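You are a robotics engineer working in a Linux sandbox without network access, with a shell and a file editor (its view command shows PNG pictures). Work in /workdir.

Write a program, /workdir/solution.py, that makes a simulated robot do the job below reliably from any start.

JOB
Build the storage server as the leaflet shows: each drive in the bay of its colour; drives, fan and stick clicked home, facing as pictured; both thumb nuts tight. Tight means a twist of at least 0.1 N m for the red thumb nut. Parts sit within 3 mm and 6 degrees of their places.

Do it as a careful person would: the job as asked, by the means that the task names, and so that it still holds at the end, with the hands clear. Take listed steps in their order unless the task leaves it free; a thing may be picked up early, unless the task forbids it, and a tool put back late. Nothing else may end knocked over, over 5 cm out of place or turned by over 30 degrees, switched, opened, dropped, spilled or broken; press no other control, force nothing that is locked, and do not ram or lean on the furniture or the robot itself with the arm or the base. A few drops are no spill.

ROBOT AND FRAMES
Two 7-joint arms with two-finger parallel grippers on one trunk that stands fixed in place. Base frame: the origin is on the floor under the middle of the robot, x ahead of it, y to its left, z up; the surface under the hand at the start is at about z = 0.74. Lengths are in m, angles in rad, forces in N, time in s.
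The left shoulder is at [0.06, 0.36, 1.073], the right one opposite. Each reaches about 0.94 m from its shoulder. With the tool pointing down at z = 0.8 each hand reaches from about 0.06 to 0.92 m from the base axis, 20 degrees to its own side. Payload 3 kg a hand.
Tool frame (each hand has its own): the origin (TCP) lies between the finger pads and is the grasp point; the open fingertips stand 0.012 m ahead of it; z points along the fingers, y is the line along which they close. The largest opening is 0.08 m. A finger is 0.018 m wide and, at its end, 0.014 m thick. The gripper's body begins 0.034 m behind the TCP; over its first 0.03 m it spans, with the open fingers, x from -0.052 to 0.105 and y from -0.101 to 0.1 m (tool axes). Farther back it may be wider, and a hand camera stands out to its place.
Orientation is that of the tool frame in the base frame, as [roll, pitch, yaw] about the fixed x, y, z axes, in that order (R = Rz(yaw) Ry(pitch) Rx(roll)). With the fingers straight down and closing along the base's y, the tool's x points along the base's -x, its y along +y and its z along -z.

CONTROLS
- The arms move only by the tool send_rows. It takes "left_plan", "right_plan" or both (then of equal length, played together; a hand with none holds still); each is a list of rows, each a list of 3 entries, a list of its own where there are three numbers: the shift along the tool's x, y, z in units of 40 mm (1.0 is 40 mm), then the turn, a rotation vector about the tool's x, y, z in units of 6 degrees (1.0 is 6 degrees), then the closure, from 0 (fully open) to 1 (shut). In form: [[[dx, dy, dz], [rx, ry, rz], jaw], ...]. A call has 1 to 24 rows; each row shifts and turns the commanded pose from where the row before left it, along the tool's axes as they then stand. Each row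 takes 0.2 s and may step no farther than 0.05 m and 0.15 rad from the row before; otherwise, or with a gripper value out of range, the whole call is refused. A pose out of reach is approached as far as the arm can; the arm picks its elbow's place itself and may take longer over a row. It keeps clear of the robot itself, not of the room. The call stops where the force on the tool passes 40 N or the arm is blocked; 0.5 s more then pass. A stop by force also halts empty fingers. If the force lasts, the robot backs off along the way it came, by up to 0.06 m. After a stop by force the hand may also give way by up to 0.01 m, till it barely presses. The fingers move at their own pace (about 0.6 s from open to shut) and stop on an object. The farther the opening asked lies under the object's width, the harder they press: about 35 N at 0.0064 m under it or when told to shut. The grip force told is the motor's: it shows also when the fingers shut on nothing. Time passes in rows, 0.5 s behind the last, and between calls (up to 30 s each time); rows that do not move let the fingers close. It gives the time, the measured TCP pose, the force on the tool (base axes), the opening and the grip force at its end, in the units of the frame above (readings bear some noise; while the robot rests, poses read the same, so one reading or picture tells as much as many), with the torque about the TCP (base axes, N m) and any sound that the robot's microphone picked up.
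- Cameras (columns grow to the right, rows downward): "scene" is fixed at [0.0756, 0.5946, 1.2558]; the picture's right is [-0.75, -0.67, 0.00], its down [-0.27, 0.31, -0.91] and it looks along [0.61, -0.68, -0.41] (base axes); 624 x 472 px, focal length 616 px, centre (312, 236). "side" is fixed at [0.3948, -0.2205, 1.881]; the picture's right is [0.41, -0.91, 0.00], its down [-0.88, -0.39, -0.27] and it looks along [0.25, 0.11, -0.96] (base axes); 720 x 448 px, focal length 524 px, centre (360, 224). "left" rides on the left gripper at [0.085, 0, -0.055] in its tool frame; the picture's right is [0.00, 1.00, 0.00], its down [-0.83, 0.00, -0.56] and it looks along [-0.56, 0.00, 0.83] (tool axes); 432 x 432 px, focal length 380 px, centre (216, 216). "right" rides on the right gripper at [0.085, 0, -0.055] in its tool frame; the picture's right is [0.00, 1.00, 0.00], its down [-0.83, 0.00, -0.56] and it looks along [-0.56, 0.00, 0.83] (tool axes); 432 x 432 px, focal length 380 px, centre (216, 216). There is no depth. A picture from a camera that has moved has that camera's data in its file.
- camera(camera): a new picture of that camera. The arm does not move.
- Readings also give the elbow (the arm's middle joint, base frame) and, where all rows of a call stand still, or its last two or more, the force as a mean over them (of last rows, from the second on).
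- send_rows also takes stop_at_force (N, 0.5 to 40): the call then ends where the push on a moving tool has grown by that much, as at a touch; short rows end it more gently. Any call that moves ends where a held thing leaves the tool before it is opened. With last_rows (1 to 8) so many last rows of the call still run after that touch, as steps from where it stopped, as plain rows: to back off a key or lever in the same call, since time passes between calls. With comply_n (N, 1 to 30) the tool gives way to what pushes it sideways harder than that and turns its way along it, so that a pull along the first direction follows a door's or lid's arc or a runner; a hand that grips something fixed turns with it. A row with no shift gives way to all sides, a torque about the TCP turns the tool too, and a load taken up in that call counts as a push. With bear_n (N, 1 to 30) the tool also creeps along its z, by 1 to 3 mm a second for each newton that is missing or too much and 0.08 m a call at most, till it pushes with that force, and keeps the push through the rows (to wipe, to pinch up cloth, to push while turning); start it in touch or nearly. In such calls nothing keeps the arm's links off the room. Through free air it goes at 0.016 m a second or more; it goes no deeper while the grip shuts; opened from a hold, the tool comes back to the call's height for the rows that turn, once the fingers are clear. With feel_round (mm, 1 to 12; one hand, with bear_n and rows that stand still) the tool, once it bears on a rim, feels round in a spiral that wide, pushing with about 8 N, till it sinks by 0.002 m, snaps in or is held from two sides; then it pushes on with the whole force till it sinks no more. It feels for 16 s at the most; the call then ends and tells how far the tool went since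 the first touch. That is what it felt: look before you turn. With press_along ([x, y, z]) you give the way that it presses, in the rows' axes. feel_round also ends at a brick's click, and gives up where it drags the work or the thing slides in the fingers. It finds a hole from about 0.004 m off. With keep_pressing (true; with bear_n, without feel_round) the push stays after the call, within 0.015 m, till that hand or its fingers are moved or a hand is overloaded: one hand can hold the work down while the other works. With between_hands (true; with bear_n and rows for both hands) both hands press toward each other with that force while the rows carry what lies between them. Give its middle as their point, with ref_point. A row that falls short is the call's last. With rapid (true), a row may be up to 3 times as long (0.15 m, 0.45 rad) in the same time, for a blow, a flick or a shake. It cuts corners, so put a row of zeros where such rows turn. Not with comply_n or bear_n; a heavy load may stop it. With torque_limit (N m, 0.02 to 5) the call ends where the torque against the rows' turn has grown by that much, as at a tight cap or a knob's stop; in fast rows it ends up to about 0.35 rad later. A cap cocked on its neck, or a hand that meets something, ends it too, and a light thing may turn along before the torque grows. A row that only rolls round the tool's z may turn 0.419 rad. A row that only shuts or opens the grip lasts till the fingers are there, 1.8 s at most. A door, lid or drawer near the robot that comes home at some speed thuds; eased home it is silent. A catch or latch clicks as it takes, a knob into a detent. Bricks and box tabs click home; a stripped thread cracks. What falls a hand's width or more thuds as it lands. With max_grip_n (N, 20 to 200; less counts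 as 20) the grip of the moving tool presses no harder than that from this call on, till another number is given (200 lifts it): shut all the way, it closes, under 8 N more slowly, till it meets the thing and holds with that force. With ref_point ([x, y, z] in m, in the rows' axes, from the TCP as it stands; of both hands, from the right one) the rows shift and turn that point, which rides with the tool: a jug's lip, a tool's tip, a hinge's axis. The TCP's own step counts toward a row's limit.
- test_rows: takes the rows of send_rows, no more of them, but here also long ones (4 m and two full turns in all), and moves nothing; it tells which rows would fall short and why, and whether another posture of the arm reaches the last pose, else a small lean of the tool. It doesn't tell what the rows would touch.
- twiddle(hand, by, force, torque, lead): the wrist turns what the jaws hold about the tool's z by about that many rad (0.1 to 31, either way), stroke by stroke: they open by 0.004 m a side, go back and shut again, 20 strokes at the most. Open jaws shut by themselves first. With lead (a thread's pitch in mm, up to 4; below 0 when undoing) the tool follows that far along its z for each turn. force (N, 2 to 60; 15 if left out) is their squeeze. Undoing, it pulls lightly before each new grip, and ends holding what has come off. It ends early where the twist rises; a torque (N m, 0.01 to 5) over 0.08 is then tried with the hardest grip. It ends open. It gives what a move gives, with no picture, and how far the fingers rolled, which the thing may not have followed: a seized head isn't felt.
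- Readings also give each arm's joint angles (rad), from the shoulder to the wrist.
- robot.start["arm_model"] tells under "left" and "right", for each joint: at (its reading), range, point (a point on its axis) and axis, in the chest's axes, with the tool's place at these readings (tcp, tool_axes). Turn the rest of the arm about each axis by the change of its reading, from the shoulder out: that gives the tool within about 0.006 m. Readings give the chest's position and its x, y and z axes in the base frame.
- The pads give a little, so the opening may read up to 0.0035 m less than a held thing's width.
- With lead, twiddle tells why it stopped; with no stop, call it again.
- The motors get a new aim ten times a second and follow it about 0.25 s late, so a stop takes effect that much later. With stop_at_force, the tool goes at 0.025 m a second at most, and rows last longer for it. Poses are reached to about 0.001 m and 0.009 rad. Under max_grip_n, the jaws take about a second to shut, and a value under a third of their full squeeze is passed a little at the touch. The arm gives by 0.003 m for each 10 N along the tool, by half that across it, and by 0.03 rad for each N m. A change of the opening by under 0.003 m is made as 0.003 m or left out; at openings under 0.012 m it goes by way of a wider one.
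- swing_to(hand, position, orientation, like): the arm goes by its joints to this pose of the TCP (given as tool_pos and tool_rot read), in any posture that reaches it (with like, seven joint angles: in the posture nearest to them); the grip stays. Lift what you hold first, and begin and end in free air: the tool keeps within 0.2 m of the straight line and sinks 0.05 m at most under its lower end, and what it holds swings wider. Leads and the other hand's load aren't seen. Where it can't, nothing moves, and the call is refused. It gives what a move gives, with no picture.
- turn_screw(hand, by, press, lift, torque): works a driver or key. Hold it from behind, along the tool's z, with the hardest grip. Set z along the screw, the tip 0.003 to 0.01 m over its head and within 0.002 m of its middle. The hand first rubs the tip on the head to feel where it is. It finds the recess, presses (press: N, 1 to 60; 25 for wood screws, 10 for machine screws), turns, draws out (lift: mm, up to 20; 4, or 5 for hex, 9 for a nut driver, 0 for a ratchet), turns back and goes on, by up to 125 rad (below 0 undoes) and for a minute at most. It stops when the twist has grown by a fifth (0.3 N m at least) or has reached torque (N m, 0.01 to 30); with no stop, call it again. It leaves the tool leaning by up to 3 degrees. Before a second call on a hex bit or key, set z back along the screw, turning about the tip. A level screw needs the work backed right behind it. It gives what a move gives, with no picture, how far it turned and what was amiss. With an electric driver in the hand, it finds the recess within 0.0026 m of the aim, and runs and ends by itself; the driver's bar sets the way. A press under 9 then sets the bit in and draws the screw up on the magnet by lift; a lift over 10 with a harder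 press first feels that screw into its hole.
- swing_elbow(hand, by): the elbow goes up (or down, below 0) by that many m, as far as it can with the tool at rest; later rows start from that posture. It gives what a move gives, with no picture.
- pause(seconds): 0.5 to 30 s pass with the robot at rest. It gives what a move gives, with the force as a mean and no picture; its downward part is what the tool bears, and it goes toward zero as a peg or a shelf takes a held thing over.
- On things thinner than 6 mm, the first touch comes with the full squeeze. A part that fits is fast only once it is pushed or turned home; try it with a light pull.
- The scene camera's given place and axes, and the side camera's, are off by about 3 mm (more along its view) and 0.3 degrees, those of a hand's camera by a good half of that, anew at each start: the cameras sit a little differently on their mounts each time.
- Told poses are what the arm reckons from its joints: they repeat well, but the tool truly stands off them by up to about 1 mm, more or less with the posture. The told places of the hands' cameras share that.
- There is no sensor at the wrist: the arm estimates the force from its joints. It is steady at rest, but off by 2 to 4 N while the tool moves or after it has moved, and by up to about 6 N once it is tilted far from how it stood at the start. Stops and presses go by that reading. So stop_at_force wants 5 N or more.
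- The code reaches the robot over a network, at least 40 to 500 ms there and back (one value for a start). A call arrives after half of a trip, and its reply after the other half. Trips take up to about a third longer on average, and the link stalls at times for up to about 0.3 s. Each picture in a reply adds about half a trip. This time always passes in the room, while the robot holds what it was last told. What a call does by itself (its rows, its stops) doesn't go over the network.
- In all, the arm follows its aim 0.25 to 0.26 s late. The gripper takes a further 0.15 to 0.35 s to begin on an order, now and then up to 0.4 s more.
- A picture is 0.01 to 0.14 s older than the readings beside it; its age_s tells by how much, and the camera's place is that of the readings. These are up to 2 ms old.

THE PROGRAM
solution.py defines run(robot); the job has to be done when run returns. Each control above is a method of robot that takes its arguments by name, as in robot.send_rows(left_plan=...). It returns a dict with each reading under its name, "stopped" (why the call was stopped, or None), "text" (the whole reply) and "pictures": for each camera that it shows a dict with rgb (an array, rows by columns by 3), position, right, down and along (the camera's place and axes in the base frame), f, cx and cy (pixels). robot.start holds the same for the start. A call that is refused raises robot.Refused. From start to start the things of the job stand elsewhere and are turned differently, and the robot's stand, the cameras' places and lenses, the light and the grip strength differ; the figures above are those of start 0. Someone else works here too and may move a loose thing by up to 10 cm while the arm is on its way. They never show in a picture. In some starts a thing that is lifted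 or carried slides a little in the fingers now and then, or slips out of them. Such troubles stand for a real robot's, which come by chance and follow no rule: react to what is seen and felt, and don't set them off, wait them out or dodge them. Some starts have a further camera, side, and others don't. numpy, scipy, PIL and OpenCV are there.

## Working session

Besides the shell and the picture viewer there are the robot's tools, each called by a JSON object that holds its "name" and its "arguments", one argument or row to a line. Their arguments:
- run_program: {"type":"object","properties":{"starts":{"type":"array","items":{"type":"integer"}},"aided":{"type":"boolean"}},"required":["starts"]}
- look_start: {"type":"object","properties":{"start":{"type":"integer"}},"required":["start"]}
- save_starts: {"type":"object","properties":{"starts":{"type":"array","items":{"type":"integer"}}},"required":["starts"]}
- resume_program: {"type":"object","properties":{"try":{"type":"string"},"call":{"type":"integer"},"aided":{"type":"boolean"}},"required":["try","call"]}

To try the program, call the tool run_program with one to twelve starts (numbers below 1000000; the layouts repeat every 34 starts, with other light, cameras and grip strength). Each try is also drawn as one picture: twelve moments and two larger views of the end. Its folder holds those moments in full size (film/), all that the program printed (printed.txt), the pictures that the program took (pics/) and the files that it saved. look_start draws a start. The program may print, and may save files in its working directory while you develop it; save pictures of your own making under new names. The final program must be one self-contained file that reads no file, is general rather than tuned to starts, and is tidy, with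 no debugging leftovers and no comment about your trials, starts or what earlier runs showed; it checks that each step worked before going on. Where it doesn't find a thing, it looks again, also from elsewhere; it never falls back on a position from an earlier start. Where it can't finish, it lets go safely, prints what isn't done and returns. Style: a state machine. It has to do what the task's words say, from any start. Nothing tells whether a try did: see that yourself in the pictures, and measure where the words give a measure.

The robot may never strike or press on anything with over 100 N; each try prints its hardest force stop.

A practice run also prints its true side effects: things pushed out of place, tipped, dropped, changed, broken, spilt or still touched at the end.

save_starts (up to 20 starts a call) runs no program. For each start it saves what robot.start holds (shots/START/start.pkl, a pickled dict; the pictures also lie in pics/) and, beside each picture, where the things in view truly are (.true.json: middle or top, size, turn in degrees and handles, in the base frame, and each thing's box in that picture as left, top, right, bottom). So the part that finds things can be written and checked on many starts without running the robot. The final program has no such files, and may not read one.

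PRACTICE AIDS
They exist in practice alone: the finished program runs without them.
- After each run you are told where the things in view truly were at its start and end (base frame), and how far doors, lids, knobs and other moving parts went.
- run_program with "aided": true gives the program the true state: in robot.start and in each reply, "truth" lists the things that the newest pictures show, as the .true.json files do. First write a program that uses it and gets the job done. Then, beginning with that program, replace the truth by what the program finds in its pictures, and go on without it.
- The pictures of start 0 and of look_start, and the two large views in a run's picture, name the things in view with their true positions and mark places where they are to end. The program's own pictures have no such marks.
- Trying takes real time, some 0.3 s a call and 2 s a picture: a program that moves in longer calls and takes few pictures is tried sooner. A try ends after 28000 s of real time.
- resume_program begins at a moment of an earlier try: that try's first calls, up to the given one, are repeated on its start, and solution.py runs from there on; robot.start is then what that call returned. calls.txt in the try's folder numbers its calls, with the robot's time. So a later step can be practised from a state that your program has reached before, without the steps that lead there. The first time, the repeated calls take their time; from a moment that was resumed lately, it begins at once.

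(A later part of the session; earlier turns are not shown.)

```bash
cd /workdir && cat src/a_geom.py src/b_arm.py
```

```text
import contextlib
import enum
import itertools
from collections import namedtuple

import cv2
import numpy as np
from scipy.spatial.transform import Rotation

MM = 0.001
DEG = np.pi / 180
X, Y, UP = np.eye(3)
BENCH_Z = 0.74
SIDES = ("left", "right")


# ---------------------------------------------------------------- geometry

def frame(position=(0, 0, 0), rotation=None):
    pose = np.eye(4)
    pose[:3, 3] = position
    if rotation is not None:
        pose[:3, :3] = rotation
    return pose


def shift(x=0.0, y=0.0, z=0.0):
    return frame((x, y, z))


def turn(x=0.0, y=0.0, z=0.0):
    """The pose turned by this rotation vector."""
    return frame(rotation=cv2.Rodrigues(np.array([x, y, z], float))[0])


def raised(pose, by):
    return shift(z=by) @ pose


def inverse(pose):
    return frame(-pose[:3, :3].T @ pose[:3, 3], pose[:3, :3].T)


def place(pose, points):
    return np.asarray(points) @ pose[:3, :3].T + pose[:3, 3]


def unit(vectors):
    return vectors / (np.linalg.norm(vectors, axis=-1, keepdims=True) + 1e-12)


def rotation_vector(pose):
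    return Rotation.from_matrix(pose[:3, :3]).as_rotvec()


def twist(step):
    return shift(*step[:3]) @ turn(*step[3:])


def untwist(pose):
    return np.r_[pose[:3, 3], rotation_vector(pose)]


def apart(a, b):
    """Distance and angle between two poses."""
    step = untwist(inverse(a) @ b)
    return np.linalg.norm(step[:3]), np.linalg.norm(step[3:])


def heading(pose):
    return np.arctan2(pose[1, 0], pose[0, 0])


def square(pose):
    """Whether one of the pose's axes is upright."""
    return np.abs(pose[2, :3]).max() > np.cos(4 * DEG)


def wrapped(angle):
    return (angle + np.pi) % (2 * np.pi) - np.pi


class Boxes:
    """Oriented boxes: centres, axes (as columns) and half sizes."""

    def __init__(self, centre=(), axes=(), half=()):
        self.centre = np.reshape(centre, (-1, 3))
        self.axes = np.reshape(axes, (-1, 3, 3))
        self.half = np.reshape(half, (-1, 3))

    @classmethod
    def spanning(cls, spans):
        """Boxes from their x, y and z spans in mm."""
        spans = np.reshape(spans, (-1, 3, 2)) * MM
        return cls(spans.mean(2), [np.eye(3)] * len(spans), np.ptp(spans, axis=2) / 2)

    @classmethod
    def joined(cls, groups):
        groups = [cls(), *groups]
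        return cls(*(np.concatenate([getattr(g, key) for g in groups]) for key in ("centre", "axes", "half")))

    def at(self, pose):
        return Boxes(place(pose, self.centre), pose[:3, :3] @ self.axes, self.half)

    def part(self, index):
        return Boxes(self.centre[index], self.axes[index], self.half[index])

    def grown(self, by):
        return Boxes(self.centre, self.axes, np.maximum(self.half + by, 0.1 * MM))

    def corners(self):
        signs = np.array(list(itertools.product((-1, 1), repeat=3)))
        return self.centre[:, None] + np.einsum("bij,bkj->bki", self.axes, signs * self.half[:, None])

    def distance(self, points):
        """Distance from each point to the nearest box."""
        local = np.einsum("bji,pbj->pbi", self.axes, np.asarray(points)[:, None] - self.centre)
        return np.linalg.norm(np.maximum(np.abs(local) - self.half, 0), axis=2).min(1, initial=1.0)

    def hit(self, eye, rays):
        """After how many of its own lengths each ray from the eye meets a box."""
        start = np.float32(np.einsum("bji,bj->ib", self.axes, eye - self.centre))[..., None]
        slope = 1 / (np.float32(self.axes.transpose(2, 0, 1)) @ np.float32(rays.T) + 1e-12)
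        middle, half = -start * slope, np.float32(self.half.T)[..., None] * np.abs(slope)
        enter, leave = (middle - half).max(0), (middle + half).min(0)
        return np.where((enter < leave) & (leave > 0), enter, np.inf).min(0, initial=np.inf)

    def gap(self, other):
        """A lower bound of the distance to other boxes, by separating axes; below 0 they overlap."""
        offset = other.centre[None] - self.centre[:, None]
        radii = np.linalg.norm(self.half, axis=1)[:, None] + np.linalg.norm(other.half, axis=1)
        i, j = np.nonzero(np.linalg.norm(offset, axis=2) - radii < 0.05)
        if not len(i):
            return 0.05
        a, b = self.axes[i].transpose(0, 2, 1), other.axes[j].transpose(0, 2, 1)
        crossed = np.cross(a[:, :, None], b[:, None]).reshape(-1, 9, 3)
        ways = unit(np.concatenate([a, b, crossed, offset[i, j, None]], axis=1))
        reach = (np.abs(ways @ self.axes[i]) @ self.half[i, :, None]
                 + np.abs(ways @ other.axes[j]) @ other.half[j, :, None])
        gaps = (np.abs(ways @ offset[i, j, :, None]) - reach)[..., 0]
        gaps[np.linalg.norm(ways, axis=2) < 0.5] = -1
        return min(0.05, gaps.max(1).min())


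def lowest(boxes):
    return boxes.corners()[..., 2].min()


# ---------------------------------------------------------------- the arms

class Trouble(Exception):
    """A step did not work out."""


DOWN = turn(y=np.pi)
CAMERA = shift(0.085, 0, -0.055) @ frame(rotation=np.transpose([[0, 1, 0], [-0.8267, 0, -0.5627], [-0.5627, 0, 0.8267]]))
FULL_OPENING = 0.08
FINGERTIP = 0.012
OUT_OF_REACH = "out of reach"


def finger_boxes(opening):
    inner = opening / 2 / MM
    steps = ((9.3, 14.5, -6, 12), (9.5, 17.3, -9, -6), (10, 19.7, -13, -9), (10, 22.6, -18, -13), (10.5, 26.5, -34, -18))
    return Boxes.spanning([[(-half, half), (sign * inner, sign * (inner + thick)), (back, front)]
                           for sign in (-1, 1) for half, thick, back, front in steps])


PALM = Boxes.spanning([[(-22, 22), (-103, 103), (-50, -34)], [(-31, 31), (-103, 103), (-110, -50)],
                       [(-52, -30), (-16, 16), (-83, -45)], [(78, 108), (-16, 16), (-85, -48)],
                       [(30, 90), (-16, 16), (-100, -68)], [(-44, 44), (-44, 44), (-290, -110)]])


def rod(start, end, radius):
    along = unit(end - start)
    across = unit(np.cross(along, UP + 1e-3))
    axes = np.transpose([along, across, np.cross(along, across)])
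    return Boxes((start + end) / 2, axes, [np.linalg.norm(end - start) / 2 + radius, radius, radius])


class Chain:
    """Kinematics of one arm, for many poses at once."""

    def __init__(self, model, chest, side):
        self.rest = np.array(model["at"])
        self.low, self.high = np.transpose(model["range"]) + [[0.08], [-0.08]]
        self.low[3] = 0.75
        self.points = place(chest, model["point"])
        self.axes = unit(np.array(model["axis"])) @ chest[:3, :3].T
        self.tool = chest @ frame(model["tcp"], Rotation.from_matrix(np.transpose(model["tool_axes"])).as_matrix())
        self.sign = 1 if side == "right" else -1

    def forward(self, joints):
        """Tool poses, joint points and joint axes."""
        moved = np.tile(np.eye(4), (len(joints), 1, 1))
        points, axes = [], []
        for point, axis, angle in zip(self.points, self.axes, (joints - self.rest).T):
            points.append(moved[:, :3, :3] @ point + moved[:, :3, 3])
            axes.append(moved[:, :3, :3] @ axis)
            step = np.tile(np.eye(4), (len(joints), 1, 1))
            step[:, :3, :3] = Rotation.from_rotvec(angle[:, None] * axis).as_matrix()
            step[:, :3, 3] = point - step[:, :3, :3] @ point
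            moved = moved @ step
        return moved @ self.tool, np.stack(points, 1), np.stack(axes, 1)

    def bearing(self, pose):
        wrist = place(pose, [0, 0, -0.207]) - self.points[0]
        return np.arctan2(wrist[1], wrist[0])

    def split(self, pose):
        """Position, lean from straight down, and spin counted within the last joint's range."""
        axis = np.cross(-UP, pose[:3, 2])
        lean = unit(axis) * np.arctan2(np.linalg.norm(axis), -pose[2, 2])
        middle = self.bearing(pose) + self.sign * np.pi / 4
        spin = middle + wrapped(heading(turn(*-lean) @ pose @ DOWN) - middle)
        return np.r_[pose[:3, 3], lean[:2], spin]

    def between(self, start, goal, step):
        """Poses from start to goal, turning the way round that the wrist can."""
        a, b = self.split(start), self.split(goal)
        angle = np.linalg.norm(b[3:5] - a[3:5]) + abs(b[5] - a[5])
        count = int(max(np.linalg.norm(b[:3] - a[:3]) / step, angle / min(3.5 * step, 0.14))) + 1
        return [shift(*c[:3]) @ turn(*c[3:5]) @ turn(z=c[5]) @ DOWN for c in np.linspace(a, b, count + 1)[1:]]

    def solve(self, poses):
        """Joint angles with the elbow up, and a strain that is infinite for poses out of reach."""
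        goals = np.array(poses)
        bearing = np.array([self.bearing(pose) for pose in poses])
        spin = np.array([self.split(pose)[5] for pose in poses])
        joints = np.tile([0, 0.4, 0, 1.6, 0, 1.0, 0], (len(goals), 1))
        joints[:, 0], joints[:, 6] = self.sign * bearing, self.sign * (bearing - spin)
        for gain in [0.3] * 14 + [0.0] * 6:
            joints = np.clip(joints, self.low, self.high)
            tools, points, axes = self.forward(joints)
            error = np.c_[goals[:, :3, 3] - tools[:, :3, 3],
                          0.2 * Rotation.from_matrix(goals[:, :3, :3] @ tools[:, :3, :3].transpose(0, 2, 1)).as_rotvec()]
            slope = np.concatenate([np.cross(axes, tools[:, None, :3, 3] - points), 0.2 * axes], axis=2)
            pull = -gain * joints * [0, 0, 1, 0, 0.3, 0, 0]
            rest = error - np.einsum("njk,nj->nk", slope, pull)
            solved = np.linalg.solve(slope.transpose(0, 2, 1) @ slope + 2e-4 * np.eye(6), rest[..., None])
            joints = joints + np.clip(pull + (slope @ solved)[..., 0], -0.4, 0.4)
        room = np.minimum(joints - self.low, self.high - joints)
        strain = np.exp(-np.maximum(room, 0) / 0.25).sum(1)
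        return joints, np.where(np.linalg.norm(error, axis=1) < 1.5 * MM, strain, np.inf)

    def links(self, joints):
        """Boxes round the upper arm, forearm and wrist, for each set of joint angles."""
        tools, points, _ = self.forward(joints)
        return [Boxes.joined([rod(p[1], p[3], 0.065), rod(p[3], p[4], 0.055), rod(p[4], place(tool, [0, 0, -0.207]), 0.045)])
                for tool, p in zip(tools, points)]

    def wrist_gaps(self, joints, obstacles):
        """How far the wrist and the fork on its inner side stay from the obstacles."""
        _, points, axes = self.forward(joints)
        inward, back = self.sign * axes[:, 5], unit(points[:, 3] - points[:, 4])
        balls = ((-0.01, 0, 0.052), (0.04, 0, 0.052), (0.085, 0, 0.046), (0.08, 0.07, 0.046), (0.06, 0.13, 0.05), (0.01, 0.19, 0.06))
        return np.min([obstacles.distance(points[:, 4] + aside * inward + behind * back) - radius for aside, behind, radius in balls], 0)


class Link:
    """The robot and its newest readings."""

    def __init__(self, robot):
        self.robot = robot
        self.readings = dict(robot.start)
        self.clicked = False

    def call(self, control, **arguments):
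        try:
            reply = getattr(self.robot, control)(**arguments)
        except self.robot.Refused as refusal:
            raise Trouble(f"{control} was refused: {refusal}") from refusal
        self.readings.update(reply)
        self.clicked |= "snap" in reply["text"]
        return reply


class Arm:
    """One arm: its readings, its room in space and its plain moves."""

    def __init__(self, link, side):
        self.link, self.side = link, side
        start = link.readings
        chest = frame(start["chest position"], np.transpose(start["chest axes"]))
        self.chain = Chain(start["arm_model"][side], chest, side)
        self.opening = min(self.gap, FULL_OPENING)
        self.camera_offset = None
        self.exact = None
        self.width = 0.0

    def reading(self, name):
        return np.array(self.link.readings[f"{self.side}_{name}"], float)

    @property
    def pose(self):
        """The tool's pose: as the newest picture tells it, which is the finer measure, until the arm moves."""
        if self.exact is not None:
            return self.exact
        return frame(self.reading("tool_pos"), Rotation.from_euler("xyz", self.reading("tool_rot")).as_matrix())

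    @property
    def gap(self):
        return float(self.reading("finger_gap"))

    @property
    def empty(self):
        """Whether the jaws have shut farther than the thing that they held would let them."""
        return self.gap < max(self.width - 4 * MM, 0.4 * self.width)

    @property
    def wandered(self):
        """How far the upper arm has rolled away from the posture with the elbow up, for which paths are planned."""
        return abs(self.reading("joint angles")[2] - self.chain.solve([self.pose])[0][0, 2])

    def hand(self, opening=None):
        """Boxes round the hand, in the tool frame."""
        return Boxes.joined([PALM, finger_boxes(self.gap if opening is None else opening)])

    def body(self):
        return Boxes.joined([self.hand().at(self.pose), *self.chain.links(self.reading("joint angles")[None])])

    def send(self, steps, **options):
        """Sends steps given in the tool frame, and returns the reply."""
        closure = float(np.clip(1 - self.opening / FULL_OPENING, 0, 1))
        rows = [[(step[:3] / 0.04).tolist(), (step[3:] / (6 * DEG)).tolist(), closure] for step in map(untwist, steps)]
        self.exact = None
        return self.link.call("send_rows", **{f"{self.side}_plan": rows}, **options)

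    def follow(self, poses, **options):
        """Runs through the poses, and returns why it was stopped, if it was."""
        steps = [inverse(a) @ b for a, b in zip([self.pose, *poses], poses)]
        for first in range(0, len(steps), 24):
            stopped = self.send(steps[first:first + 24], **options)["stopped"]
            if stopped:
                return stopped
            if apart(self.pose, poses[:first + 24][-1])[0] > 0.02:
                return OUT_OF_REACH
        return None

    def creep(self, corners, force):
        """Goes slowly from corner to corner, and stops where the push grows by this force."""
        corners = [self.pose, *corners]
        return self.follow([pose for a, b in zip(corners, corners[1:]) for pose in self.chain.between(a, b, 2 * MM) + [b]], stop_at_force=force)

    def straighten(self):
        """Swings into the posture with the elbow up. The hand must be in free air."""
        position, orientation, like = self.reading("tool_pos"), self.reading("tool_rot"), self.chain.solve([self.pose])[0][0]
        self.exact = None
        self.link.call("swing_to", hand=self.side, position=position.tolist(), orientation=orientation.tolist(), like=like.tolist())

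    def set_opening(self, opening, **options):
        self.opening = opening
        return self.send([np.eye(4)] * 2, **options)
```

```bash
cd /workdir && cat src/e_world.py
```

```text
# ---------------------------------------------------------------- how the things lie and are held

def loose(width):
    """The least opening that frees a thing of this width."""
    return min(max(width + 4 * MM, 13 * MM), FULL_OPENING)


class Grip:
    """The tool's pose in a thing's frame, with the width between the jaws.

    To reach farther the hand may come rolled; the thing then swings into line as it is lifted."""

    def __init__(self, pose, width, cost=0.0, roll=0.0):
        self.pose, self.width, self.cost, self.roll = pose, width, cost, roll
        self.approach = pose @ turn(x=roll)
        self.snug = width > FULL_OPENING - MM
        self.straight = pose[2, 2] < -np.cos(4 * DEG)
        self.release = loose(width + 0.03 * abs(roll)) if width else 0.0


def pinches(points, closing, approach, width, tilts, cost=0.0, rolls=(0,)):
    """Grips at points in mm. They close along one direction and come along another, tilted about the first."""
    grips = []
    for point, tilt, roll, sign in itertools.product(points, tilts, rolls, (1, -1)):
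        y = sign * np.array(closing, float)
        z = place(turn(*np.multiply(closing, tilt * DEG)), approach)
        grips.append(Grip(frame(np.multiply(point, MM), np.transpose([np.cross(y, z), y, z])), width * MM, cost + abs(tilt) / 40, roll * DEG))
    return grips


def rim_pinches(closing, half, heights, inset, width):
    """Grips on the faces of an upright plate, all round its rim."""
    along, (low, high) = np.cross(UP, closing), heights
    sides = [(side * along, [side * (half - inset) * along + z * UP for z in np.linspace(low + 10, high - 10, 4)]) for side in (1, -1)]
    ends = [(way, [side * (half - 10) * along + z * UP for side in (-1, 0, 1)]) for way, z in ((UP, high - inset), (-UP, low + inset))]
    return [grip for outward, points in sides + ends for grip in pinches(points, closing, -outward, width, TILTS, 1)]


def flat_pinches(width, thickness, heights, tilts=(0, 15, -15, 30, -30)):
    """Grips across a plate that lies on either face, with the fingertips just over what it lies on."""
    return [grip for side, z, tilt in itertools.product((1, -1), heights, tilts)
            for grip in pinches([(side * (0.9 - thickness / 2 + 12 * np.cos(tilt * DEG) + 9.3 * abs(np.sin(tilt * DEG))), 0, z)], Y, -side * X, width, [tilt])]


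def lying(shape, up):
    """The pose at the base's axis in which the thing rests on the bench with this direction of its own upward."""
    side = np.cross(up, UP)
    tipped = turn(*(side * np.pi / 2 if side.any() else [np.pi * (up[2] < 0), 0, 0]))
    corners = shape.solid.at(tipped).corners().reshape(-1, 3)
    middle = (corners.min(0) + corners.max(0)) / 2
    return shift(-middle[0], -middle[1], BENCH_Z - corners[:, 2].min()) @ tipped


PLATE = 4 * MM
FACING = -90 * DEG
HALF_TURN = [np.eye(4), turn(z=np.pi)]
ANY_TURN = [turn(z=k * 15 * DEG) for k in range(24)]
FAN_TURNS = [shift(z=0.04) @ turn(x=k * np.pi / 2) @ shift(z=-0.04) for k in range(4)]
NUT_FLIP = shift(z=0.015) @ turn(x=np.pi)
TILTS = (0, 15, -15, 30, -30, 45, -45)


class Thing:
    """A thing on the bench. Its pose is kept relative to its carrier: a hand, the chassis or nothing.

    Its rescues are further grips, for when it has fallen."""

    def __init__(self, name, shape, rests=(), yaws=(), alike=(np.eye(4),), grips=(), rescues=(), turns=(np.eye(4),), presses=(),
                 sure=0.6, stands=True, small=False):
        self.name, self.shape, self.yaws, self.alike = name, shape, yaws, alike
        self.presses, self.sure, self.stands, self.small = presses, sure, stands, small
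        self.rests = [lying(shape, up) for up in rests]
        self.upright = lying(shape, UP)
        self.grips, self.rescues = ([Grip(spin @ grip.pose, grip.width, grip.cost, grip.roll) for grip in group if self.takes(grip) for spin in turns]
                                    for group in (grips, rescues))
        self.carrier, self.local, self.origin, self.play = None, turn(z=FACING), None, np.zeros(3)
        self.lost, self.fallen = True, False

    def takes(self, grip):
        """Whether the hand is clear of the thing itself in this grip."""
        solid = self.shape.solid.at(inverse(grip.approach))
        return PALM.gap(solid) > 3 * MM and finger_boxes(max(grip.release, grip.width + 4 * MM)).gap(solid) > MM

    @property
    def pose(self):
        return self.local if self.carrier is None else self.carrier.pose @ self.local

    @property
    def solid(self):
        return self.shape.solid.at(self.pose)

    def put(self, pose, carrier=None):
        self.carrier, self.lost = carrier, False
        self.local = pose if carrier is None else inverse(carrier.pose) @ pose


def make_fixtures():
    quarters = FACING + np.arange(4) * np.pi / 2
    return [Thing("bench", bench_shape(), yaws=FACING + np.arange(-6, 6.1, 0.5) * DEG),
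            Thing("leaflet", leaflet_shape(), yaws=FACING + np.arange(-25, 26) * DEG, sure=0.4),
            Thing("rack", rack_shape(), yaws=quarters, sure=0.55),
            Thing("panel rack", panel_rack_shape(), yaws=quarters[:2], alike=HALF_TURN)]


def make_chassis():
    bays = [grip for x in BAYS.values() for z, tilts in ((58, [0]), (60, TILTS[1:3]), (61, TILTS[3:5]))
            for grip in pinches([(x, 0, z)], Y, -UP, 77.2, tilts, abs(x) / 60)]
    chassis = Thing("chassis", chassis_shape(), [UP], grips=bays, sure=0.55)
    chassis.grips += pinches([(FAN_X + 14.4, y, 45) for y in (-28, 28)], X, -UP, 3, TILTS[1:5])
    return chassis


def make_drive(colour):
    across = flat_pinches(70, 15, (22, 40, 62, 86), TILTS) + pinches([(0, 0, 22)], Y, UP, 70, TILTS, 1)
    return Thing(f"{colour} drive", drive_shape(colour), [UP, X, -X, Y, -Y], sure=0.52,
                 grips=pinches([(0, 0, 86)], Y, -UP, 70, TILTS), rescues=across + rim_pinches(X, 35, (10, 100), 8, 15),
                 presses=pinches([(0, 0, 112)], Y, -UP, 0, TILTS[:5]))


def make_fan():
    edges = [grip for side in (1, -1) for x, tilts in ((10.5, [0]), (12, TILTS[1:3]), (14, TILTS[3:5]))
             for z in (40, 31, 49)[:3 if any(tilts) else 1] for grip in pinches([(side * x, 0, z)], Y, -side * X, 80, tilts, abs(z - 40) / 20)]
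    deep = pinches([(0, 0, 68)], X, -UP, 25, TILTS[:3]) + pinches([(0, 0, 74)], X, -UP, 25, [0], 0.5)
    shallow = [grip for y in (26, -26) for z, tilts in ((84, [0]), (86, TILTS[1:3])) for grip in pinches([(0, y, z)], X, -UP, 25, tilts, 0.3)]
    return Thing("fan", fan_shape(), [X, UP, -X], alike=FAN_TURNS, sure=0.65,
                 grips=edges + deep + shallow, turns=FAN_TURNS,
                 presses=pinches([(0, 0, 92)], Y, -UP, 0, [0]) + pinches([(0, 0, 95)], X, -UP, 0, TILTS[1:5]))


def make_filter():
    return Thing("dust filter", filter_shape(), [UP, X], alike=HALF_TURN, sure=0.45, stands=False,
                 grips=pinches([(0, 24, 90), (0, -24, 90)], X, -UP, 6, TILTS),
                 rescues=flat_pinches(80, 6, (20, 40)) + rim_pinches(X, 40, (0, 96), 3, 6),
                 presses=pinches([(0, 0, 108)], X, -UP, 0, [0]) + pinches([(0, 0, 108)], Y, -UP, 0, [0]))


def make_panel():
    return Thing("side panel", panel_shape(), [Y], alike=HALF_TURN, sure=0.3, stands=False,
                 grips=pinches([(72, 0, 96), (-72, 0, 96)], Y, -UP, 3, TILTS[:5]),
                 presses=pinches([(0, 0, 114)], Y, -UP, 0, [0]))


def make_lid():
    tilts = (*TILTS[:5], 38, -38)
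    return Thing("lid", lid_shape(), [UP], yaws=np.arange(0, 180, 3) * DEG, alike=HALF_TURN, sure=0.55,
                 grips=pinches([(0, 0, 22)], Y, -UP, 16, tilts) + pinches([(22, 0, 22), (-22, 0, 22)], Y, -UP, 16, tilts, 1)
                 + pinches([(x, 0, 26) for x in (-22, 0, 22)], Y, -UP, 16, tilts, 3, rolls=(14, -14)))


def make_nut():
    upright = [grip for z, tilt in ((13.5, 0), (15.7, 15), (16.2, 23), (16.7, 30), (16.7, 36))
               for grip in pinches([(0, 0, z)], Y, -UP, 17.6, {tilt, -tilt})]
    slanted = [grip for side in (1, -1) for z, tilts in ((15.7, (45, 63)), (7.5, [90]), (-0.7, (135, 153)))
               for grip in pinches([(side * 7.6, 0, z)], Y, -UP, 17.6, np.multiply(side, tilts), 1.5)]
    return Thing("thumb nut", nut_shape(), [UP, X, -UP], alike=ANY_TURN, sure=0.65, small=True,
                 grips=upright + slanted, turns=ANY_TURN[:12])


def make_stick():
    flat = [grip for side in (1, -1) for grip in pinches([(0, side * 11.6, 35)], X, -UP, 18, (-side * 45, -side * 50), 1)]
    return Thing("boot stick", stick_shape(), [UP, Y, X], alike=HALF_TURN, sure=0.25, stands=False, small=True,
                 grips=pinches([(0, 0, 35)], X, -UP, 18, (0, 15, -15, 33, -33, 45, -45)) + flat,
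                 presses=pinches([(0, 1, 57)], X, -UP, 0, [33]) + pinches([(0, -1, 57)], X, -UP, 0, [-33]))


# ---------------------------------------------------------------- what is known of the bench

class World:
    """Both arms and all things, kept up to date from the hands' cameras."""

    def __init__(self, link):
        self.link = link
        self.arms = [Arm(link, side) for side in SIDES]
        self.bench, self.leaflet, self.rack, self.panel_rack = self.fixtures = make_fixtures()
        self.chassis, self.fan, self.filter, self.lid, self.stick = make_chassis(), make_fan(), make_filter(), make_lid(), make_stick()
        self.drives = [make_drive(colour) for colour in BAYS]
        self.panels, self.nuts = [make_panel(), make_panel()], [make_nut(), make_nut()]
        self.things = [self.bench, self.leaflet, self.chassis, self.lid, self.panel_rack, *self.drives, self.filter, self.stick,
                       self.rack, *self.panels, self.fan, *self.nuts]
        self.before_nuts = [*self.drives, self.fan, self.filter, *self.panels, self.lid]
        self.parts = [*self.before_nuts, *self.nuts, self.stick]

    def other(self, arm):
        return self.arms[arm is self.arms[0]]

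    def load(self, arm):
        return next((thing for thing in self.things if thing.carrier is arm), None)

    def known(self, without):
        return [thing for thing in self.things if not thing.lost and thing not in without]

    def solids(self, *without):
        return Boxes.joined(thing.solid for thing in self.known(without))

    def opaques(self, *without):
        beyond = [] if self.bench.lost or self.bench in without else [BEYOND_BENCH.at(self.bench.pose)]
        return Boxes.joined(beyond + [thing.shape.opaque.at(thing.pose) for thing in self.known(without)])

    def picture(self, arm):
        picture = self.link.call("camera", camera=arm.side)["pictures"][arm.side]
        arm.exact = camera_pose(picture) @ inverse(CAMERA)
        if arm.camera_offset is None:
            fingers = View(picture, CAMERA, Boxes())
            found, _ = fit(finger_shape(arm.gap), np.eye(4), [fingers], Boxes(), CAMERA, [1.5 * MM, 1.5 * MM, 3 * MM] + [0.01 * DEG] * 3)
            arm.camera_offset = shift(*-found[:3, 3])
        blockers = Boxes.joined([finger_boxes(arm.gap).grown(MM).at(arm.pose), self.other(arm).body()])
        return View(picture, arm.pose @ arm.camera_offset @ CAMERA, blockers)

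    def guesses(self, thing, views, depths):
        """Groups of poses at which to look for the thing. The first is where it is expected."""
        expected = thing.origin if thing.lost else thing.pose
        yield [] if expected is None else [self.supported(thing, expected)]
        taken = Boxes.joined(rival.solid for rival in self.known([thing, *self.fixtures])).grown(4 * MM)

        def vacant(poses):
            return [pose for pose in poses if taken.distance([thing.shape.middle(pose)[:3, 3]])[0] > 0]

        if thing in self.panels and not self.panel_rack.lost:
            yield vacant(self.panel_slots())
        levels = [0] + [top - BENCH_Z for _, top in self.plates(thing) if thing.fallen and top > BENCH_Z + 0.01]
        for level, rest in itertools.product(levels, thing.rests if thing.shape.colour != "any" else ()):
            poses = colour_guesses(thing.shape, raised(rest, level), views, taken, depths)
            poses = vacant(self.supported(thing, pose) for pose in poses if abs(self.footing(thing, pose)) < 7 * MM)
            for spin in ANY_TURN[::2] if thing in self.nuts and abs(rest[2, 2]) < 0.5 else ANY_TURN[:1]:
                yield [thing.shape.middle(pose) @ spin @ inverse(thing.shape.middle(pose)) @ pose for pose in poses]
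        if len(thing.yaws):
            yield vacant(outline_guesses(thing.shape, thing.yaws, views, depths))

    def panel_slots(self):
        return [self.panel_rack.pose @ shift(0, y * MM, PLATE) for y in PANEL_SLOTS]

    def plates(self, thing):
        """The flat parts on which this thing could lie, each with the height of its top."""
        bases = [base for base in self.known([thing]) if base in (self.rack, self.panel_rack, self.chassis, self.lid)]
        plates = [base.solid.part(0) for base in bases if thing not in (*self.fixtures, self.chassis)]
        return [(plate, plate.centre[0, 2] + plate.half[0, 2]) for plate in plates]

    def footing(self, thing, pose):
        """How far the thing has to rise to rest on the bench or on the plates under it."""
        corners = thing.shape.solid.at(pose).corners().reshape(-1, 3)
        feet = corners + (corners.mean(0) - corners) * [0.3, 0.3, 0]
        floor = np.full(len(feet), BENCH_Z + PLATE * (self.rack.lost and thing in (*self.drives, self.filter, self.stick)))
        for plate, top in self.plates(thing):
            over = (plate.distance(feet * [1, 1, 0] + plate.centre * UP) == 0) & (feet[:, 2] > top - 7 * MM)
            floor = np.maximum(floor, top * over)
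        return (floor - feet[:, 2]).max()

    def supported(self, thing, pose, views=()):
        """The pose, set on what is under it if it is nearly there: along the line of sight, or else upright."""
        if thing is self.bench:
            return raised(pose, BENCH_Z - pose[2, 3])
        rise = self.footing(thing, pose)
        way = unit(views[0].eye - thing.shape.middle(pose)[:3, 3]) if len(views) == 1 else UP
        return shift(*rise * way / max(way[2], 0.5)) @ pose if abs(rise) < 7 * MM and (square(pose) or not thing.fallen or thing in self.nuts) else pose

    def locate(self, thing, views):
        """Finds the thing in the pictures, where it was or anywhere else. Returns whether it did.

        The first good match counts, or the best of all for a nut or a thing that has fallen."""
        if thing in self.panels and not thing.lost and self.chassis.solid.gap(thing.solid) < 0:
            return True
        others = self.opaques(thing)
        depths = [view.open_depth(others) for view in views]
        pose, mark = None, thing.sure
        for rank, guesses in enumerate(self.guesses(thing, views, depths)):
            match = best_fit(thing.shape, guesses, views, others, depths, rank == 0, thing.fallen)
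            if match[1] > mark and (pose is None or thing.fallen or apart(match[0], pose)[0] < 0.025):
                pose, mark = match[0], match[1] + 0.03 * (rank == 0)
            if pose is not None and not thing.fallen and thing not in self.nuts:
                break
        if thing in self.parts and len(views) > (1 if thing.fallen else 4) and (pose is None or thing.fallen and not thing.small):
            guesses = tumbled_guesses(thing.shape, views, depths, [(other.shape, other.pose) for other in self.known([thing])], others)
            match = best_fit(thing.shape, guesses, views, others, depths, False, True)
            if match[1] > mark + 0.02:
                pose, thing.fallen = match[0], True
        if pose is None:
            thing.lost = True
            return False
        if thing is not self.chassis:
            pose = self.supported(thing, pose, views)
        if thing in self.panels and not self.panel_rack.lost:
            self.refine(self.panel_rack, views)
            pose = next((slot for slot in self.panel_slots() if apart(slot, pose)[0] < 0.025), pose)
        if thing in self.nuts:
            ends = sorted((pose, pose @ NUT_FLIP), key=lambda end: end[:3, 2] @ thing.pose[:3, 2] < -0.5)
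            pose = max(ends, key=lambda end: hole_match(end, views, others))
            pose = pose @ turn(z=heading(inverse(pose) @ thing.pose))
        likes = sorted((pose @ spin for spin in thing.alike), key=lambda like: apart(like, thing.pose)[1])
        thing.put(max(likes, key=lambda like: blade_match(like, views, others)) if thing is self.fan else likes[0])
        return True

    def refine(self, thing, views, distance=1.5 * MM):
        """Corrects a resting thing's pose by a little. Returns the share of its edges that were found."""
        shape = thing.shape
        pose, share = fit(shape, self.supported(thing, thing.pose), views, self.opaques(thing), shape.middle(thing.pose), shape.doubt(distance))
        thing.put(pose if thing is self.chassis else self.supported(thing, pose, views))
        return share

    def gauge(self, thing, views):
        """Measures how a thing sits in the hand, as it was gripped or slid. Returns the share of its edges that were found."""
        arm, others = thing.carrier, self.opaques(thing)
        if all(others.hit(view.eye, thing.pose[None, :3, 3] - view.eye)[0] < 1 for view in views):
            return 0.0
        plays = [thing.play, (6 * MM, 6 * MM, 8 * DEG)]
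        if thing in self.panels:
            plays = [(1e-5, 1e-5, 1e-5)] * 2
        firm, slid = (fit(thing.shape, thing.pose, views, others, arm.pose, [x, 0.3 * MM, z, 0.3 * DEG, swivel, 0.4 * DEG]) for x, z, swivel in plays)
        pose, share = slid if slid[1] > max(firm[1] + 0.1, thing.sure) else firm
        thing.put(pose, arm)
        thing.play = np.minimum(thing.play, [0.3 * MM, 0.1 * MM, 0.3 * DEG])
        return share
```

```bash
cd /workdir && sed -n 45,181p src/d_shapes.py | cut -c1-190 && cat src/z_dev.py h5.py rs.py
```

```text
    shape.box((-5.8, 5.8), (-34.5, 34.5), (0, 10), "any")
    shape.box((-7.7, 7.7), (-35.2, -5.3), (86, 100.2), colour)
    shape.face([(0, 7.7), (-29, 29), (31, 82)], 0, 1, "any")
    shape.line((7.7, -29, 72), (7.7, 29, 72), X, colour)
    shape.add_spots(np.linspace((7.7, -26, 77), (7.7, 26, 77), 6), X, colour)
    shape.face([(-7.7, 0), (-30, 30), (11, 50)], 0, -1, "any")
    return shape


def fan_shape():
    shape = Shape("dark", 3 * DEG)
    shape.box((-12.5, 12.5), (-40, 40), (0, 80), "dark")
    shape.spots = shape.spots[shape.spots[:, 3] < 0.5]
    shape.add_spots(np.array([(12.5, y * a, 40 + z * b) for y, z in ((38, 29), (29, 38), (31, 31))
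                              for a, b in itertools.product((-1, 1), repeat=2)]), (1, 0, 0), "dark")
    shape.disc((12.8, 0, 40), 13.9, "light", axis=0)
    shape.disc((-12.8, 0, 40), 13.9, "dark", axis=0, sign=-1)
    for x, y, z in itertools.product((-1, 1), repeat=3):
        shape.disc((12.8 * x, 35.6 * y, 40 + 35.6 * z), 3, "any", axis=0, sign=x)
    return shape


def blade_match(pose, views, others):
    """How well the fan's seven blades stand as they should in this pose. They alone tell which edge is its top."""
    radius, angle = (grid.ravel() for grid in np.meshgrid(np.arange(18, 36) * MM, np.arange(84) * 2 * np.pi / 84))
    points = place(pose, np.c_[np.full(len(angle), 6 * MM), radius * np.cos(angle), 0.04 + radius * np.sin(angle)])
    facing = [view for view in views if unit(view.eye - points[0]) @ pose[:3, 0] > 0.7 and view.shows(points[::5], pose[:3, 0], others).all()]
    return sum(np.mean(np.log(sample(view.root, view.project(points)[0]).mean(1)) * np.cos(7 * angle - 40 * DEG)) for view in facing)


def filter_shape():
    shape = Shape("orange", 1 * DEG)
    shape.box((-3, 3), (-40, 40), (0, 96), "orange")
    shape.spots = shape.spots[np.abs(shape.spots[:, 3]) < 0.5]
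    for sign in (-1, 1):
        shape.face([(-3, 3), (-33.7, 33.7), (7, 79)], 0, sign, "dark")
        shape.add_spots(np.array([(3 * sign, y, 88) for y in (-30, -10, 10, 30)]), (sign, 0, 0), "orange")
    return shape


def panel_shape():
    shape = Shape(lean=1.2 * DEG)
    shape.box((-100, 100), (-1.5, 1.5), (0, 102), "any", clear=True)
    return shape


def lid_shape():
    shape = Shape("grey")
    shape.box((-129, 129), (-58, 58), (0, LID_THICKNESS), "grey")
    shape.box((-45, 45), (-8, 8), (16, 28), "light", bevel=1.7)
    for sign in (-1, 1):
        shape.box(sorted((33 * sign, 45 * sign)), (-8, 8), (LID_THICKNESS, 16), "light")
        shape.disc((POST_X * sign, 0, LID_THICKNESS), 2.8, "any")
        for y in (24, 32, 40, 48):
            shape.face([(-80, 80), (sign * y - 1.5, sign * y + 1.5), (0, LID_THICKNESS + 0.1)], 2, 1, "any")
    return shape


def nut_shape():
    shape = Shape("red")
    shape.cylinder(0, 0, (0, 13.2), 8.58, "red")
    shape.block(((-7, 7), (-7, 7), (13.2, 15)), None)
    shape.disc((0, 0, 15), 7.15, "red")
    shape.disc((0, 0, 0), 2.6, "any", sign=-1)
    for angle in np.arange(0, 360, 30) * DEG:
        outward = np.array([np.cos(angle), np.sin(angle), 0])
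        shape.add_spots(8.8 * outward + np.outer([3, 10.5], UP), outward, "red")
    return shape


def hole_match(pose, views, others):
    """How well a nut's ends look as they should in this pose: the open one dark in its middle, the capped one plain."""
    circle = np.array([[np.cos(angle), np.sin(angle), 0] for angle in np.arange(8) * np.pi / 4])
    match = 0.0
    for view, (z, sign) in itertools.product(views, ((0, -1), (15, 1))):
        points, normal = place(pose, (np.r_[circle, 5 * circle] + z * UP) * MM), sign * pose[:3, 2]
        if unit(view.eye - points[0]) @ normal > 0.3 and view.shows(points, normal, others).all():
            light = sample(view.root, view.project(points)[0])[:, 0]
            match += sign * (light[:8].min() / np.median(light[8:]) - 0.9)
    return match


def stick_shape():
    shape = Shape("purple", 1.5 * DEG)
    shape.box((-9, 9), (-4.5, 4.5), (12, 42), "purple", bevel=1.7)
    shape.box((-6, 6), (-2.25, 2.25), (0, 12), "any")
    return shape


PANEL_SLOTS = (-24.4, 24.4)


def rack_shape():
    shape = Shape()
    shape.box((-100, 95), (-50, 171), (0, 4), "light")
    for x in (-70.5, -23.5, 23.5, 70.5):
        shape.pocket(x, 0, (11.1, 38.6), (4, 24), 2.8, "any", "any")
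    shape.pocket(-10.5, 115, (6.5, 43.5), (4, 22), 2.8, "any", "any")
    shape.pocket(54.5, 115, (15.9, 43.5), (4, 16), 2.8, "any", "any")
    shape.pocket(-70.5, 100, (9.4, 5.65), (4, 12), 2.8, "any", "any")
    return shape


def panel_rack_shape():
    shape = Shape()
    shape.box((-120.3, 120.3), (-50, 50), (0, 3), "light")
    for y in PANEL_SLOTS:
        shape.pocket(0, y, (103.8, 4.9), (3, 20), 3.2, "any", "any")
    return shape


def leaflet_shape():
    """The leaning face, with its bottom edge along x, and the room behind it."""
    shape = Shape()
    depth, height = 170, 265
    normal = unit(np.array([0, -height, depth]))
    shape.quad([(-210, 0, 3), (210, 0, 3), (210, depth, height), (-210, depth, height)], normal, "beige")
    shape.add_spots(np.linspace((-200, 8, 17), (200, 8, 17), 20), UP, "beige")
    lean = turn(x=-np.arctan2(depth, height))
    shape.solid = shape.opaque = Boxes.spanning([(-210, 210), (0.5, 120), (-60, np.hypot(depth, height))]).at(lean)
    return shape


BENCH_HALF_WIDTH, BENCH_DEPTH = 520, 600


def bench_shape():
    """The top, with its near edge along x."""
    shape = Shape()
    shape.face([(-BENCH_HALF_WIDTH, BENCH_HALF_WIDTH), (0, BENCH_DEPTH), (0, 0)], 2, 1, "any")
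    shape.edges, shape.spots = shape.edges[shape.edges[:, 1] < 0.4], shape.spots[shape.spots[:, 1] < 0.25]
    shape.solid = Boxes.spanning([(-BENCH_HALF_WIDTH, BENCH_HALF_WIDTH), (0, BENCH_DEPTH), (-60, 0)])
    return shape


BEYOND_BENCH = Boxes.spanning([[(-1500, 1500), (-900, 3), (-1, 8)], [(BENCH_HALF_WIDTH, 1500), (-900, 900), (-1, 30)],
                               [(-1500, -BENCH_HALF_WIDTH), (-900, 900), (-1, 30)]])


# ================================================================ development hooks (not part of the final program)
import pickle, time, re, traceback
np.set_printoptions(precision=1, suppress=True, linewidth=200)
_log = None
_B = None
_n = [0]; _n0 = [0]; _t0 = time.time()
def log(*a):
    _log.write(' '.join(map(str, a)) + '\n'); _log.flush()
def _p(T):
    return f"({T[0,3]*1000:.1f},{T[1,3]*1000:.1f},{(T[2,3]-BENCH_Z)*1000:.1f} h{heading(T)/DEG:.1f} l{np.arccos(np.clip(abs(T[2,2]),0,1))/DEG:.1f})"
def _d(A, B):
    s = untwist(inverse(A) @ B); return f"{s[:3]*1000}{s[3:]/DEG}"
_call = Link.call
def _c(self, control, **k):
    if _n[0] - _n0[0] > CAP or time.time() - _t0 > 7000: raise RuntimeError('development cap')
    r = _call(self, control, **k); _n[0] += 1
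    side = k.get('hand') or k.get('camera') or ('left' if 'left_plan' in k else 'right')
    extra = ' | '.join(l for l in r['text'].split('\n') if l.strip() and 'mean force' not in l and 'stops so far' not in l and not re.match(r'(t|left_\w+|right_\w+|\w+ angles|chest \w+|truth|\w+ joints allow.*?):', l))
    if control != 'camera':
        opt = {a: b for a, b in k.items() if 'plan' not in a and a != 'hand'}
        n = len(k.get(side + '_plan', ()))
        P = np.array(r[side + '_tool_pos']) * 1000 - [0, 0, 740]
        log(f"   #{_n[0]} t{r['t']:.0f} {side[0]} {control if control!='send_rows' else n} {opt or ''} p{P} F{np.array(r[side+'_force'])} gap{r[side+'_finger_gap']*1000:.1f}/{r[side+'_finger_force']:.0f}", extra[:400])
    else:
        self.pic = r['pictures'][side]
    if 'truth' in r: self.truth = r['truth']
    return r
Link.call = _c
_pic = World.picture
def _picture(self, arm):
    v = _pic(self, arm); v.n = _n[0]
    pickle.dump(dict(pic=self.link.pic, camera=v.camera, blockers=(v.blockers.centre, v.blockers.axes, v.blockers.half), tool=arm.pose, side=arm.side, gap=arm.gap,
                     things=[(t.name, t.pose, t.lost) for t in self.things], truth=getattr(self.link, 'truth', None)), open(f'v{_n[0]:03d}.pkl', 'wb'))
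    log(f"   #{_n[0]} picture {arm.side}")
    return v
World.picture = _picture
_bf = best_fit
def best_fit(shape, guesses, *a, **k):
    p, m = _bf(shape, guesses, *a, **k); _marks.append(round(m, 2)); return p, m
_marks = []
def _wrap(name):
    f = getattr(World, name)
    def g(self, thing, views, *a, **k):
        before = thing.pose; _marks.clear(); t = time.time(); r = f(self, thing, views, *a, **k)
        log(f"      {name} {thing.name} {r if isinstance(r,bool) else round(r,2)} {_marks or ''} {_p(thing.pose)} d{_d(before, thing.pose) if apart(before,thing.pose)[0]<0.3 else ''} {time.time()-t:.1f}s")
        return r
    setattr(World, name, g)
for _name in ('locate', 'refine', 'gauge'): _wrap(_name)
def _state(s):
    f = getattr(Build, s)
    def g(self):
        log(f"{s.upper()} {self.thing.name if self.thing and s not in ('choose','survey','slide') else ''}"); t = time.time()
        if STOP and STOP(self, s): return State.DONE
        if s == 'choose':
            pickle.dump(dict(things=[(t.local, t.lost, None if t.carrier is None else getattr(t.carrier, 'side', 'chassis')) for t in self.world.things],
                             fallen=[(t.fallen, t.origin) for t in self.world.things], done=[x.done for x in self.steps], aligned=self.aligned, arms=[(a.camera_offset, a.opening, a.width) for a in self.world.arms],
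                             model=self.link.readings['arm_model'], readings={k: v for k, v in self.link.readings.items() if k not in ('pictures','truth')}, thing=self.thing and self.world.things.index(self.thing)), open(f's{_n[0]:03d}.pkl', 'wb'))
        try: r = f(self)
        except Trouble as e:
            log('TROUBLE', e); raise
        if s == 'choose' and r in (State.PICK, State.CARRY, State.HAND_OVER):
            c = self.plan
            log(f"   plan {self.thing.name} {'seat' if c.final else 'relay'} {c.first.arm.side} cost{c.first.cost:.2f} tool{_p(self.thing.pose@c.first.grip.pose)} goal{c.goal is not None and _p(c.goal)}", f"via {_p(c.meeting)} tool{_p(c.meeting@c.second.grip.pose)}" if c.second else '', f'{time.time()-t:.1f}s')
        return r
    setattr(Build, s, g)
for _s in State:
    if hasattr(Build, _s.name.lower()): _state(_s.name.lower())
def run(robot):
    global _log, _B
    _log = open('log.txt', 'w'); t = time.time()
    saved = pickle.loads(RESUME) if RESUME else None
    if saved and 'arm_model' not in robot.start: robot.start['arm_model'] = saved['model']
    _B = b = Build(robot)
    if saved:
        _n0[0] = _n[0] = saved['n']; w = b.world
        for th, (local, lost, car) in zip(w.things, saved['things']):
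            th.local, th.lost, th.carrier = local, lost, {None: None, 'chassis': w.chassis, 'left': w.arms[0], 'right': w.arms[1]}[car]
        for th, f in zip(w.things, saved.get('fallen', ())): th.fallen, th.origin = f
        for x, d in zip(b.steps, saved['done']): x.done = d
        for a, (o, op, wd) in zip(w.arms, saved['arms']): a.camera_offset, a.opening, a.width = o, op, wd
        b.aligned = saved['aligned']; b.thing = None if saved['thing'] is None else w.things[saved['thing']]
        _sv = Build.survey
        def once(self):
            Build.survey = _sv; return State.CHOOSE
        Build.survey = once
    try: b.run()
    except Exception:
        log(traceback.format_exc()); print(traceback.format_exc()[-600:])
    log(f"END done={sum(x.done for x in b.steps)} real {time.time()-t:.0f}s cpu {time.process_time():.0f}s sim {b.link.readings['t']:.0f}s")

import zlib
ODDS = dict(drive=0.3, filter=0.7, fan=0.3, panel=0.12, lid=0.3, nut=0.2, stick=0.4)
_rng = [None]; _due = [None]; _had = set()
_pk = Build.pick
def _pick(self):
    if _rng[0] is None: _rng[0] = np.random.default_rng(zlib.crc32(np.asarray(self.link.robot.start['left_tool_pos']).tobytes()) + 1)
    r = _pk(self); th = self.thing; _due[0] = None
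    if th.carrier is not None and self.plan.final and not self.plan.first.grip.snug and id(th) not in _had:
        _had.add(id(th))
        if _rng[0].random() < ODDS[th.name.split()[-1]] and not th.fallen: _due[0] = (self.link.readings['t'] + _rng[0].uniform(1, 7.5), th)
    return r
Build.pick = _pick
_send = Arm.send
def _snd(self, steps, **o):
    due = _due[0]
    if due and due[1].carrier is self:
        k = max(int((due[0] - self.link.readings['t']) / 0.2), 0)
        if k < len(steps):
            _due[0] = None; op = self.opening
            if k: _send(self, steps[:k], **o)
            log('DROP', due[1].name, _p(due[1].pose))
            self.opening = min(self.width + 0.008, 0.08); _send(self, steps[k:k + 2] + [np.eye(4)] * 6)
            self.opening = op; r = dict(_send(self, [np.eye(4)] * 3)); r['stopped'] = 'it slipped'
            return r
    return _send(self, steps, **o)
Arm.send = _snd
"""restore a Build offline from sNNN.pkl"""
from dev import *
from ov import getview
class R:
    class Refused(Exception): pass
def restore(run,n,start=0):
    s=load(glob.glob(f'runs/{run}*/s{n:03d}.pkl')[0]); r=R(); r.start=s.get('readings') or load(f'shots/{start}/start.pkl')
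    b=Build(r); w=b.world
    for th,(local,lost,car) in zip(w.things,s['things']):
        th.gripped,th.local,th.lost,th.carrier=local,local,lost,{None:None,'chassis':w.chassis,'left':w.arms[0],'right':w.arms[1]}[car]
    for th,f in zip(w.things,s.get('fallen',())): th.fallen,th.origin=f
    for x,d in zip(b.steps,s['done']): x.done=d
    for a,(o,op,wd) in zip(w.arms,s['arms']): a.camera_offset,a.opening,a.width=o,op,wd
    b.aligned=s['aligned']; b.thing=None if s['thing'] is None else w.things[s['thing']]
    return b
def P(T): return f"({T[0,3]*1000:.1f},{T[1,3]*1000:.1f},{(T[2,3]-BENCH_Z)*1000:.1f} h{heading(T)/DEG:.1f} l{np.arccos(np.clip(abs(T[2,2]),0,1))/DEG:.1f})"
```

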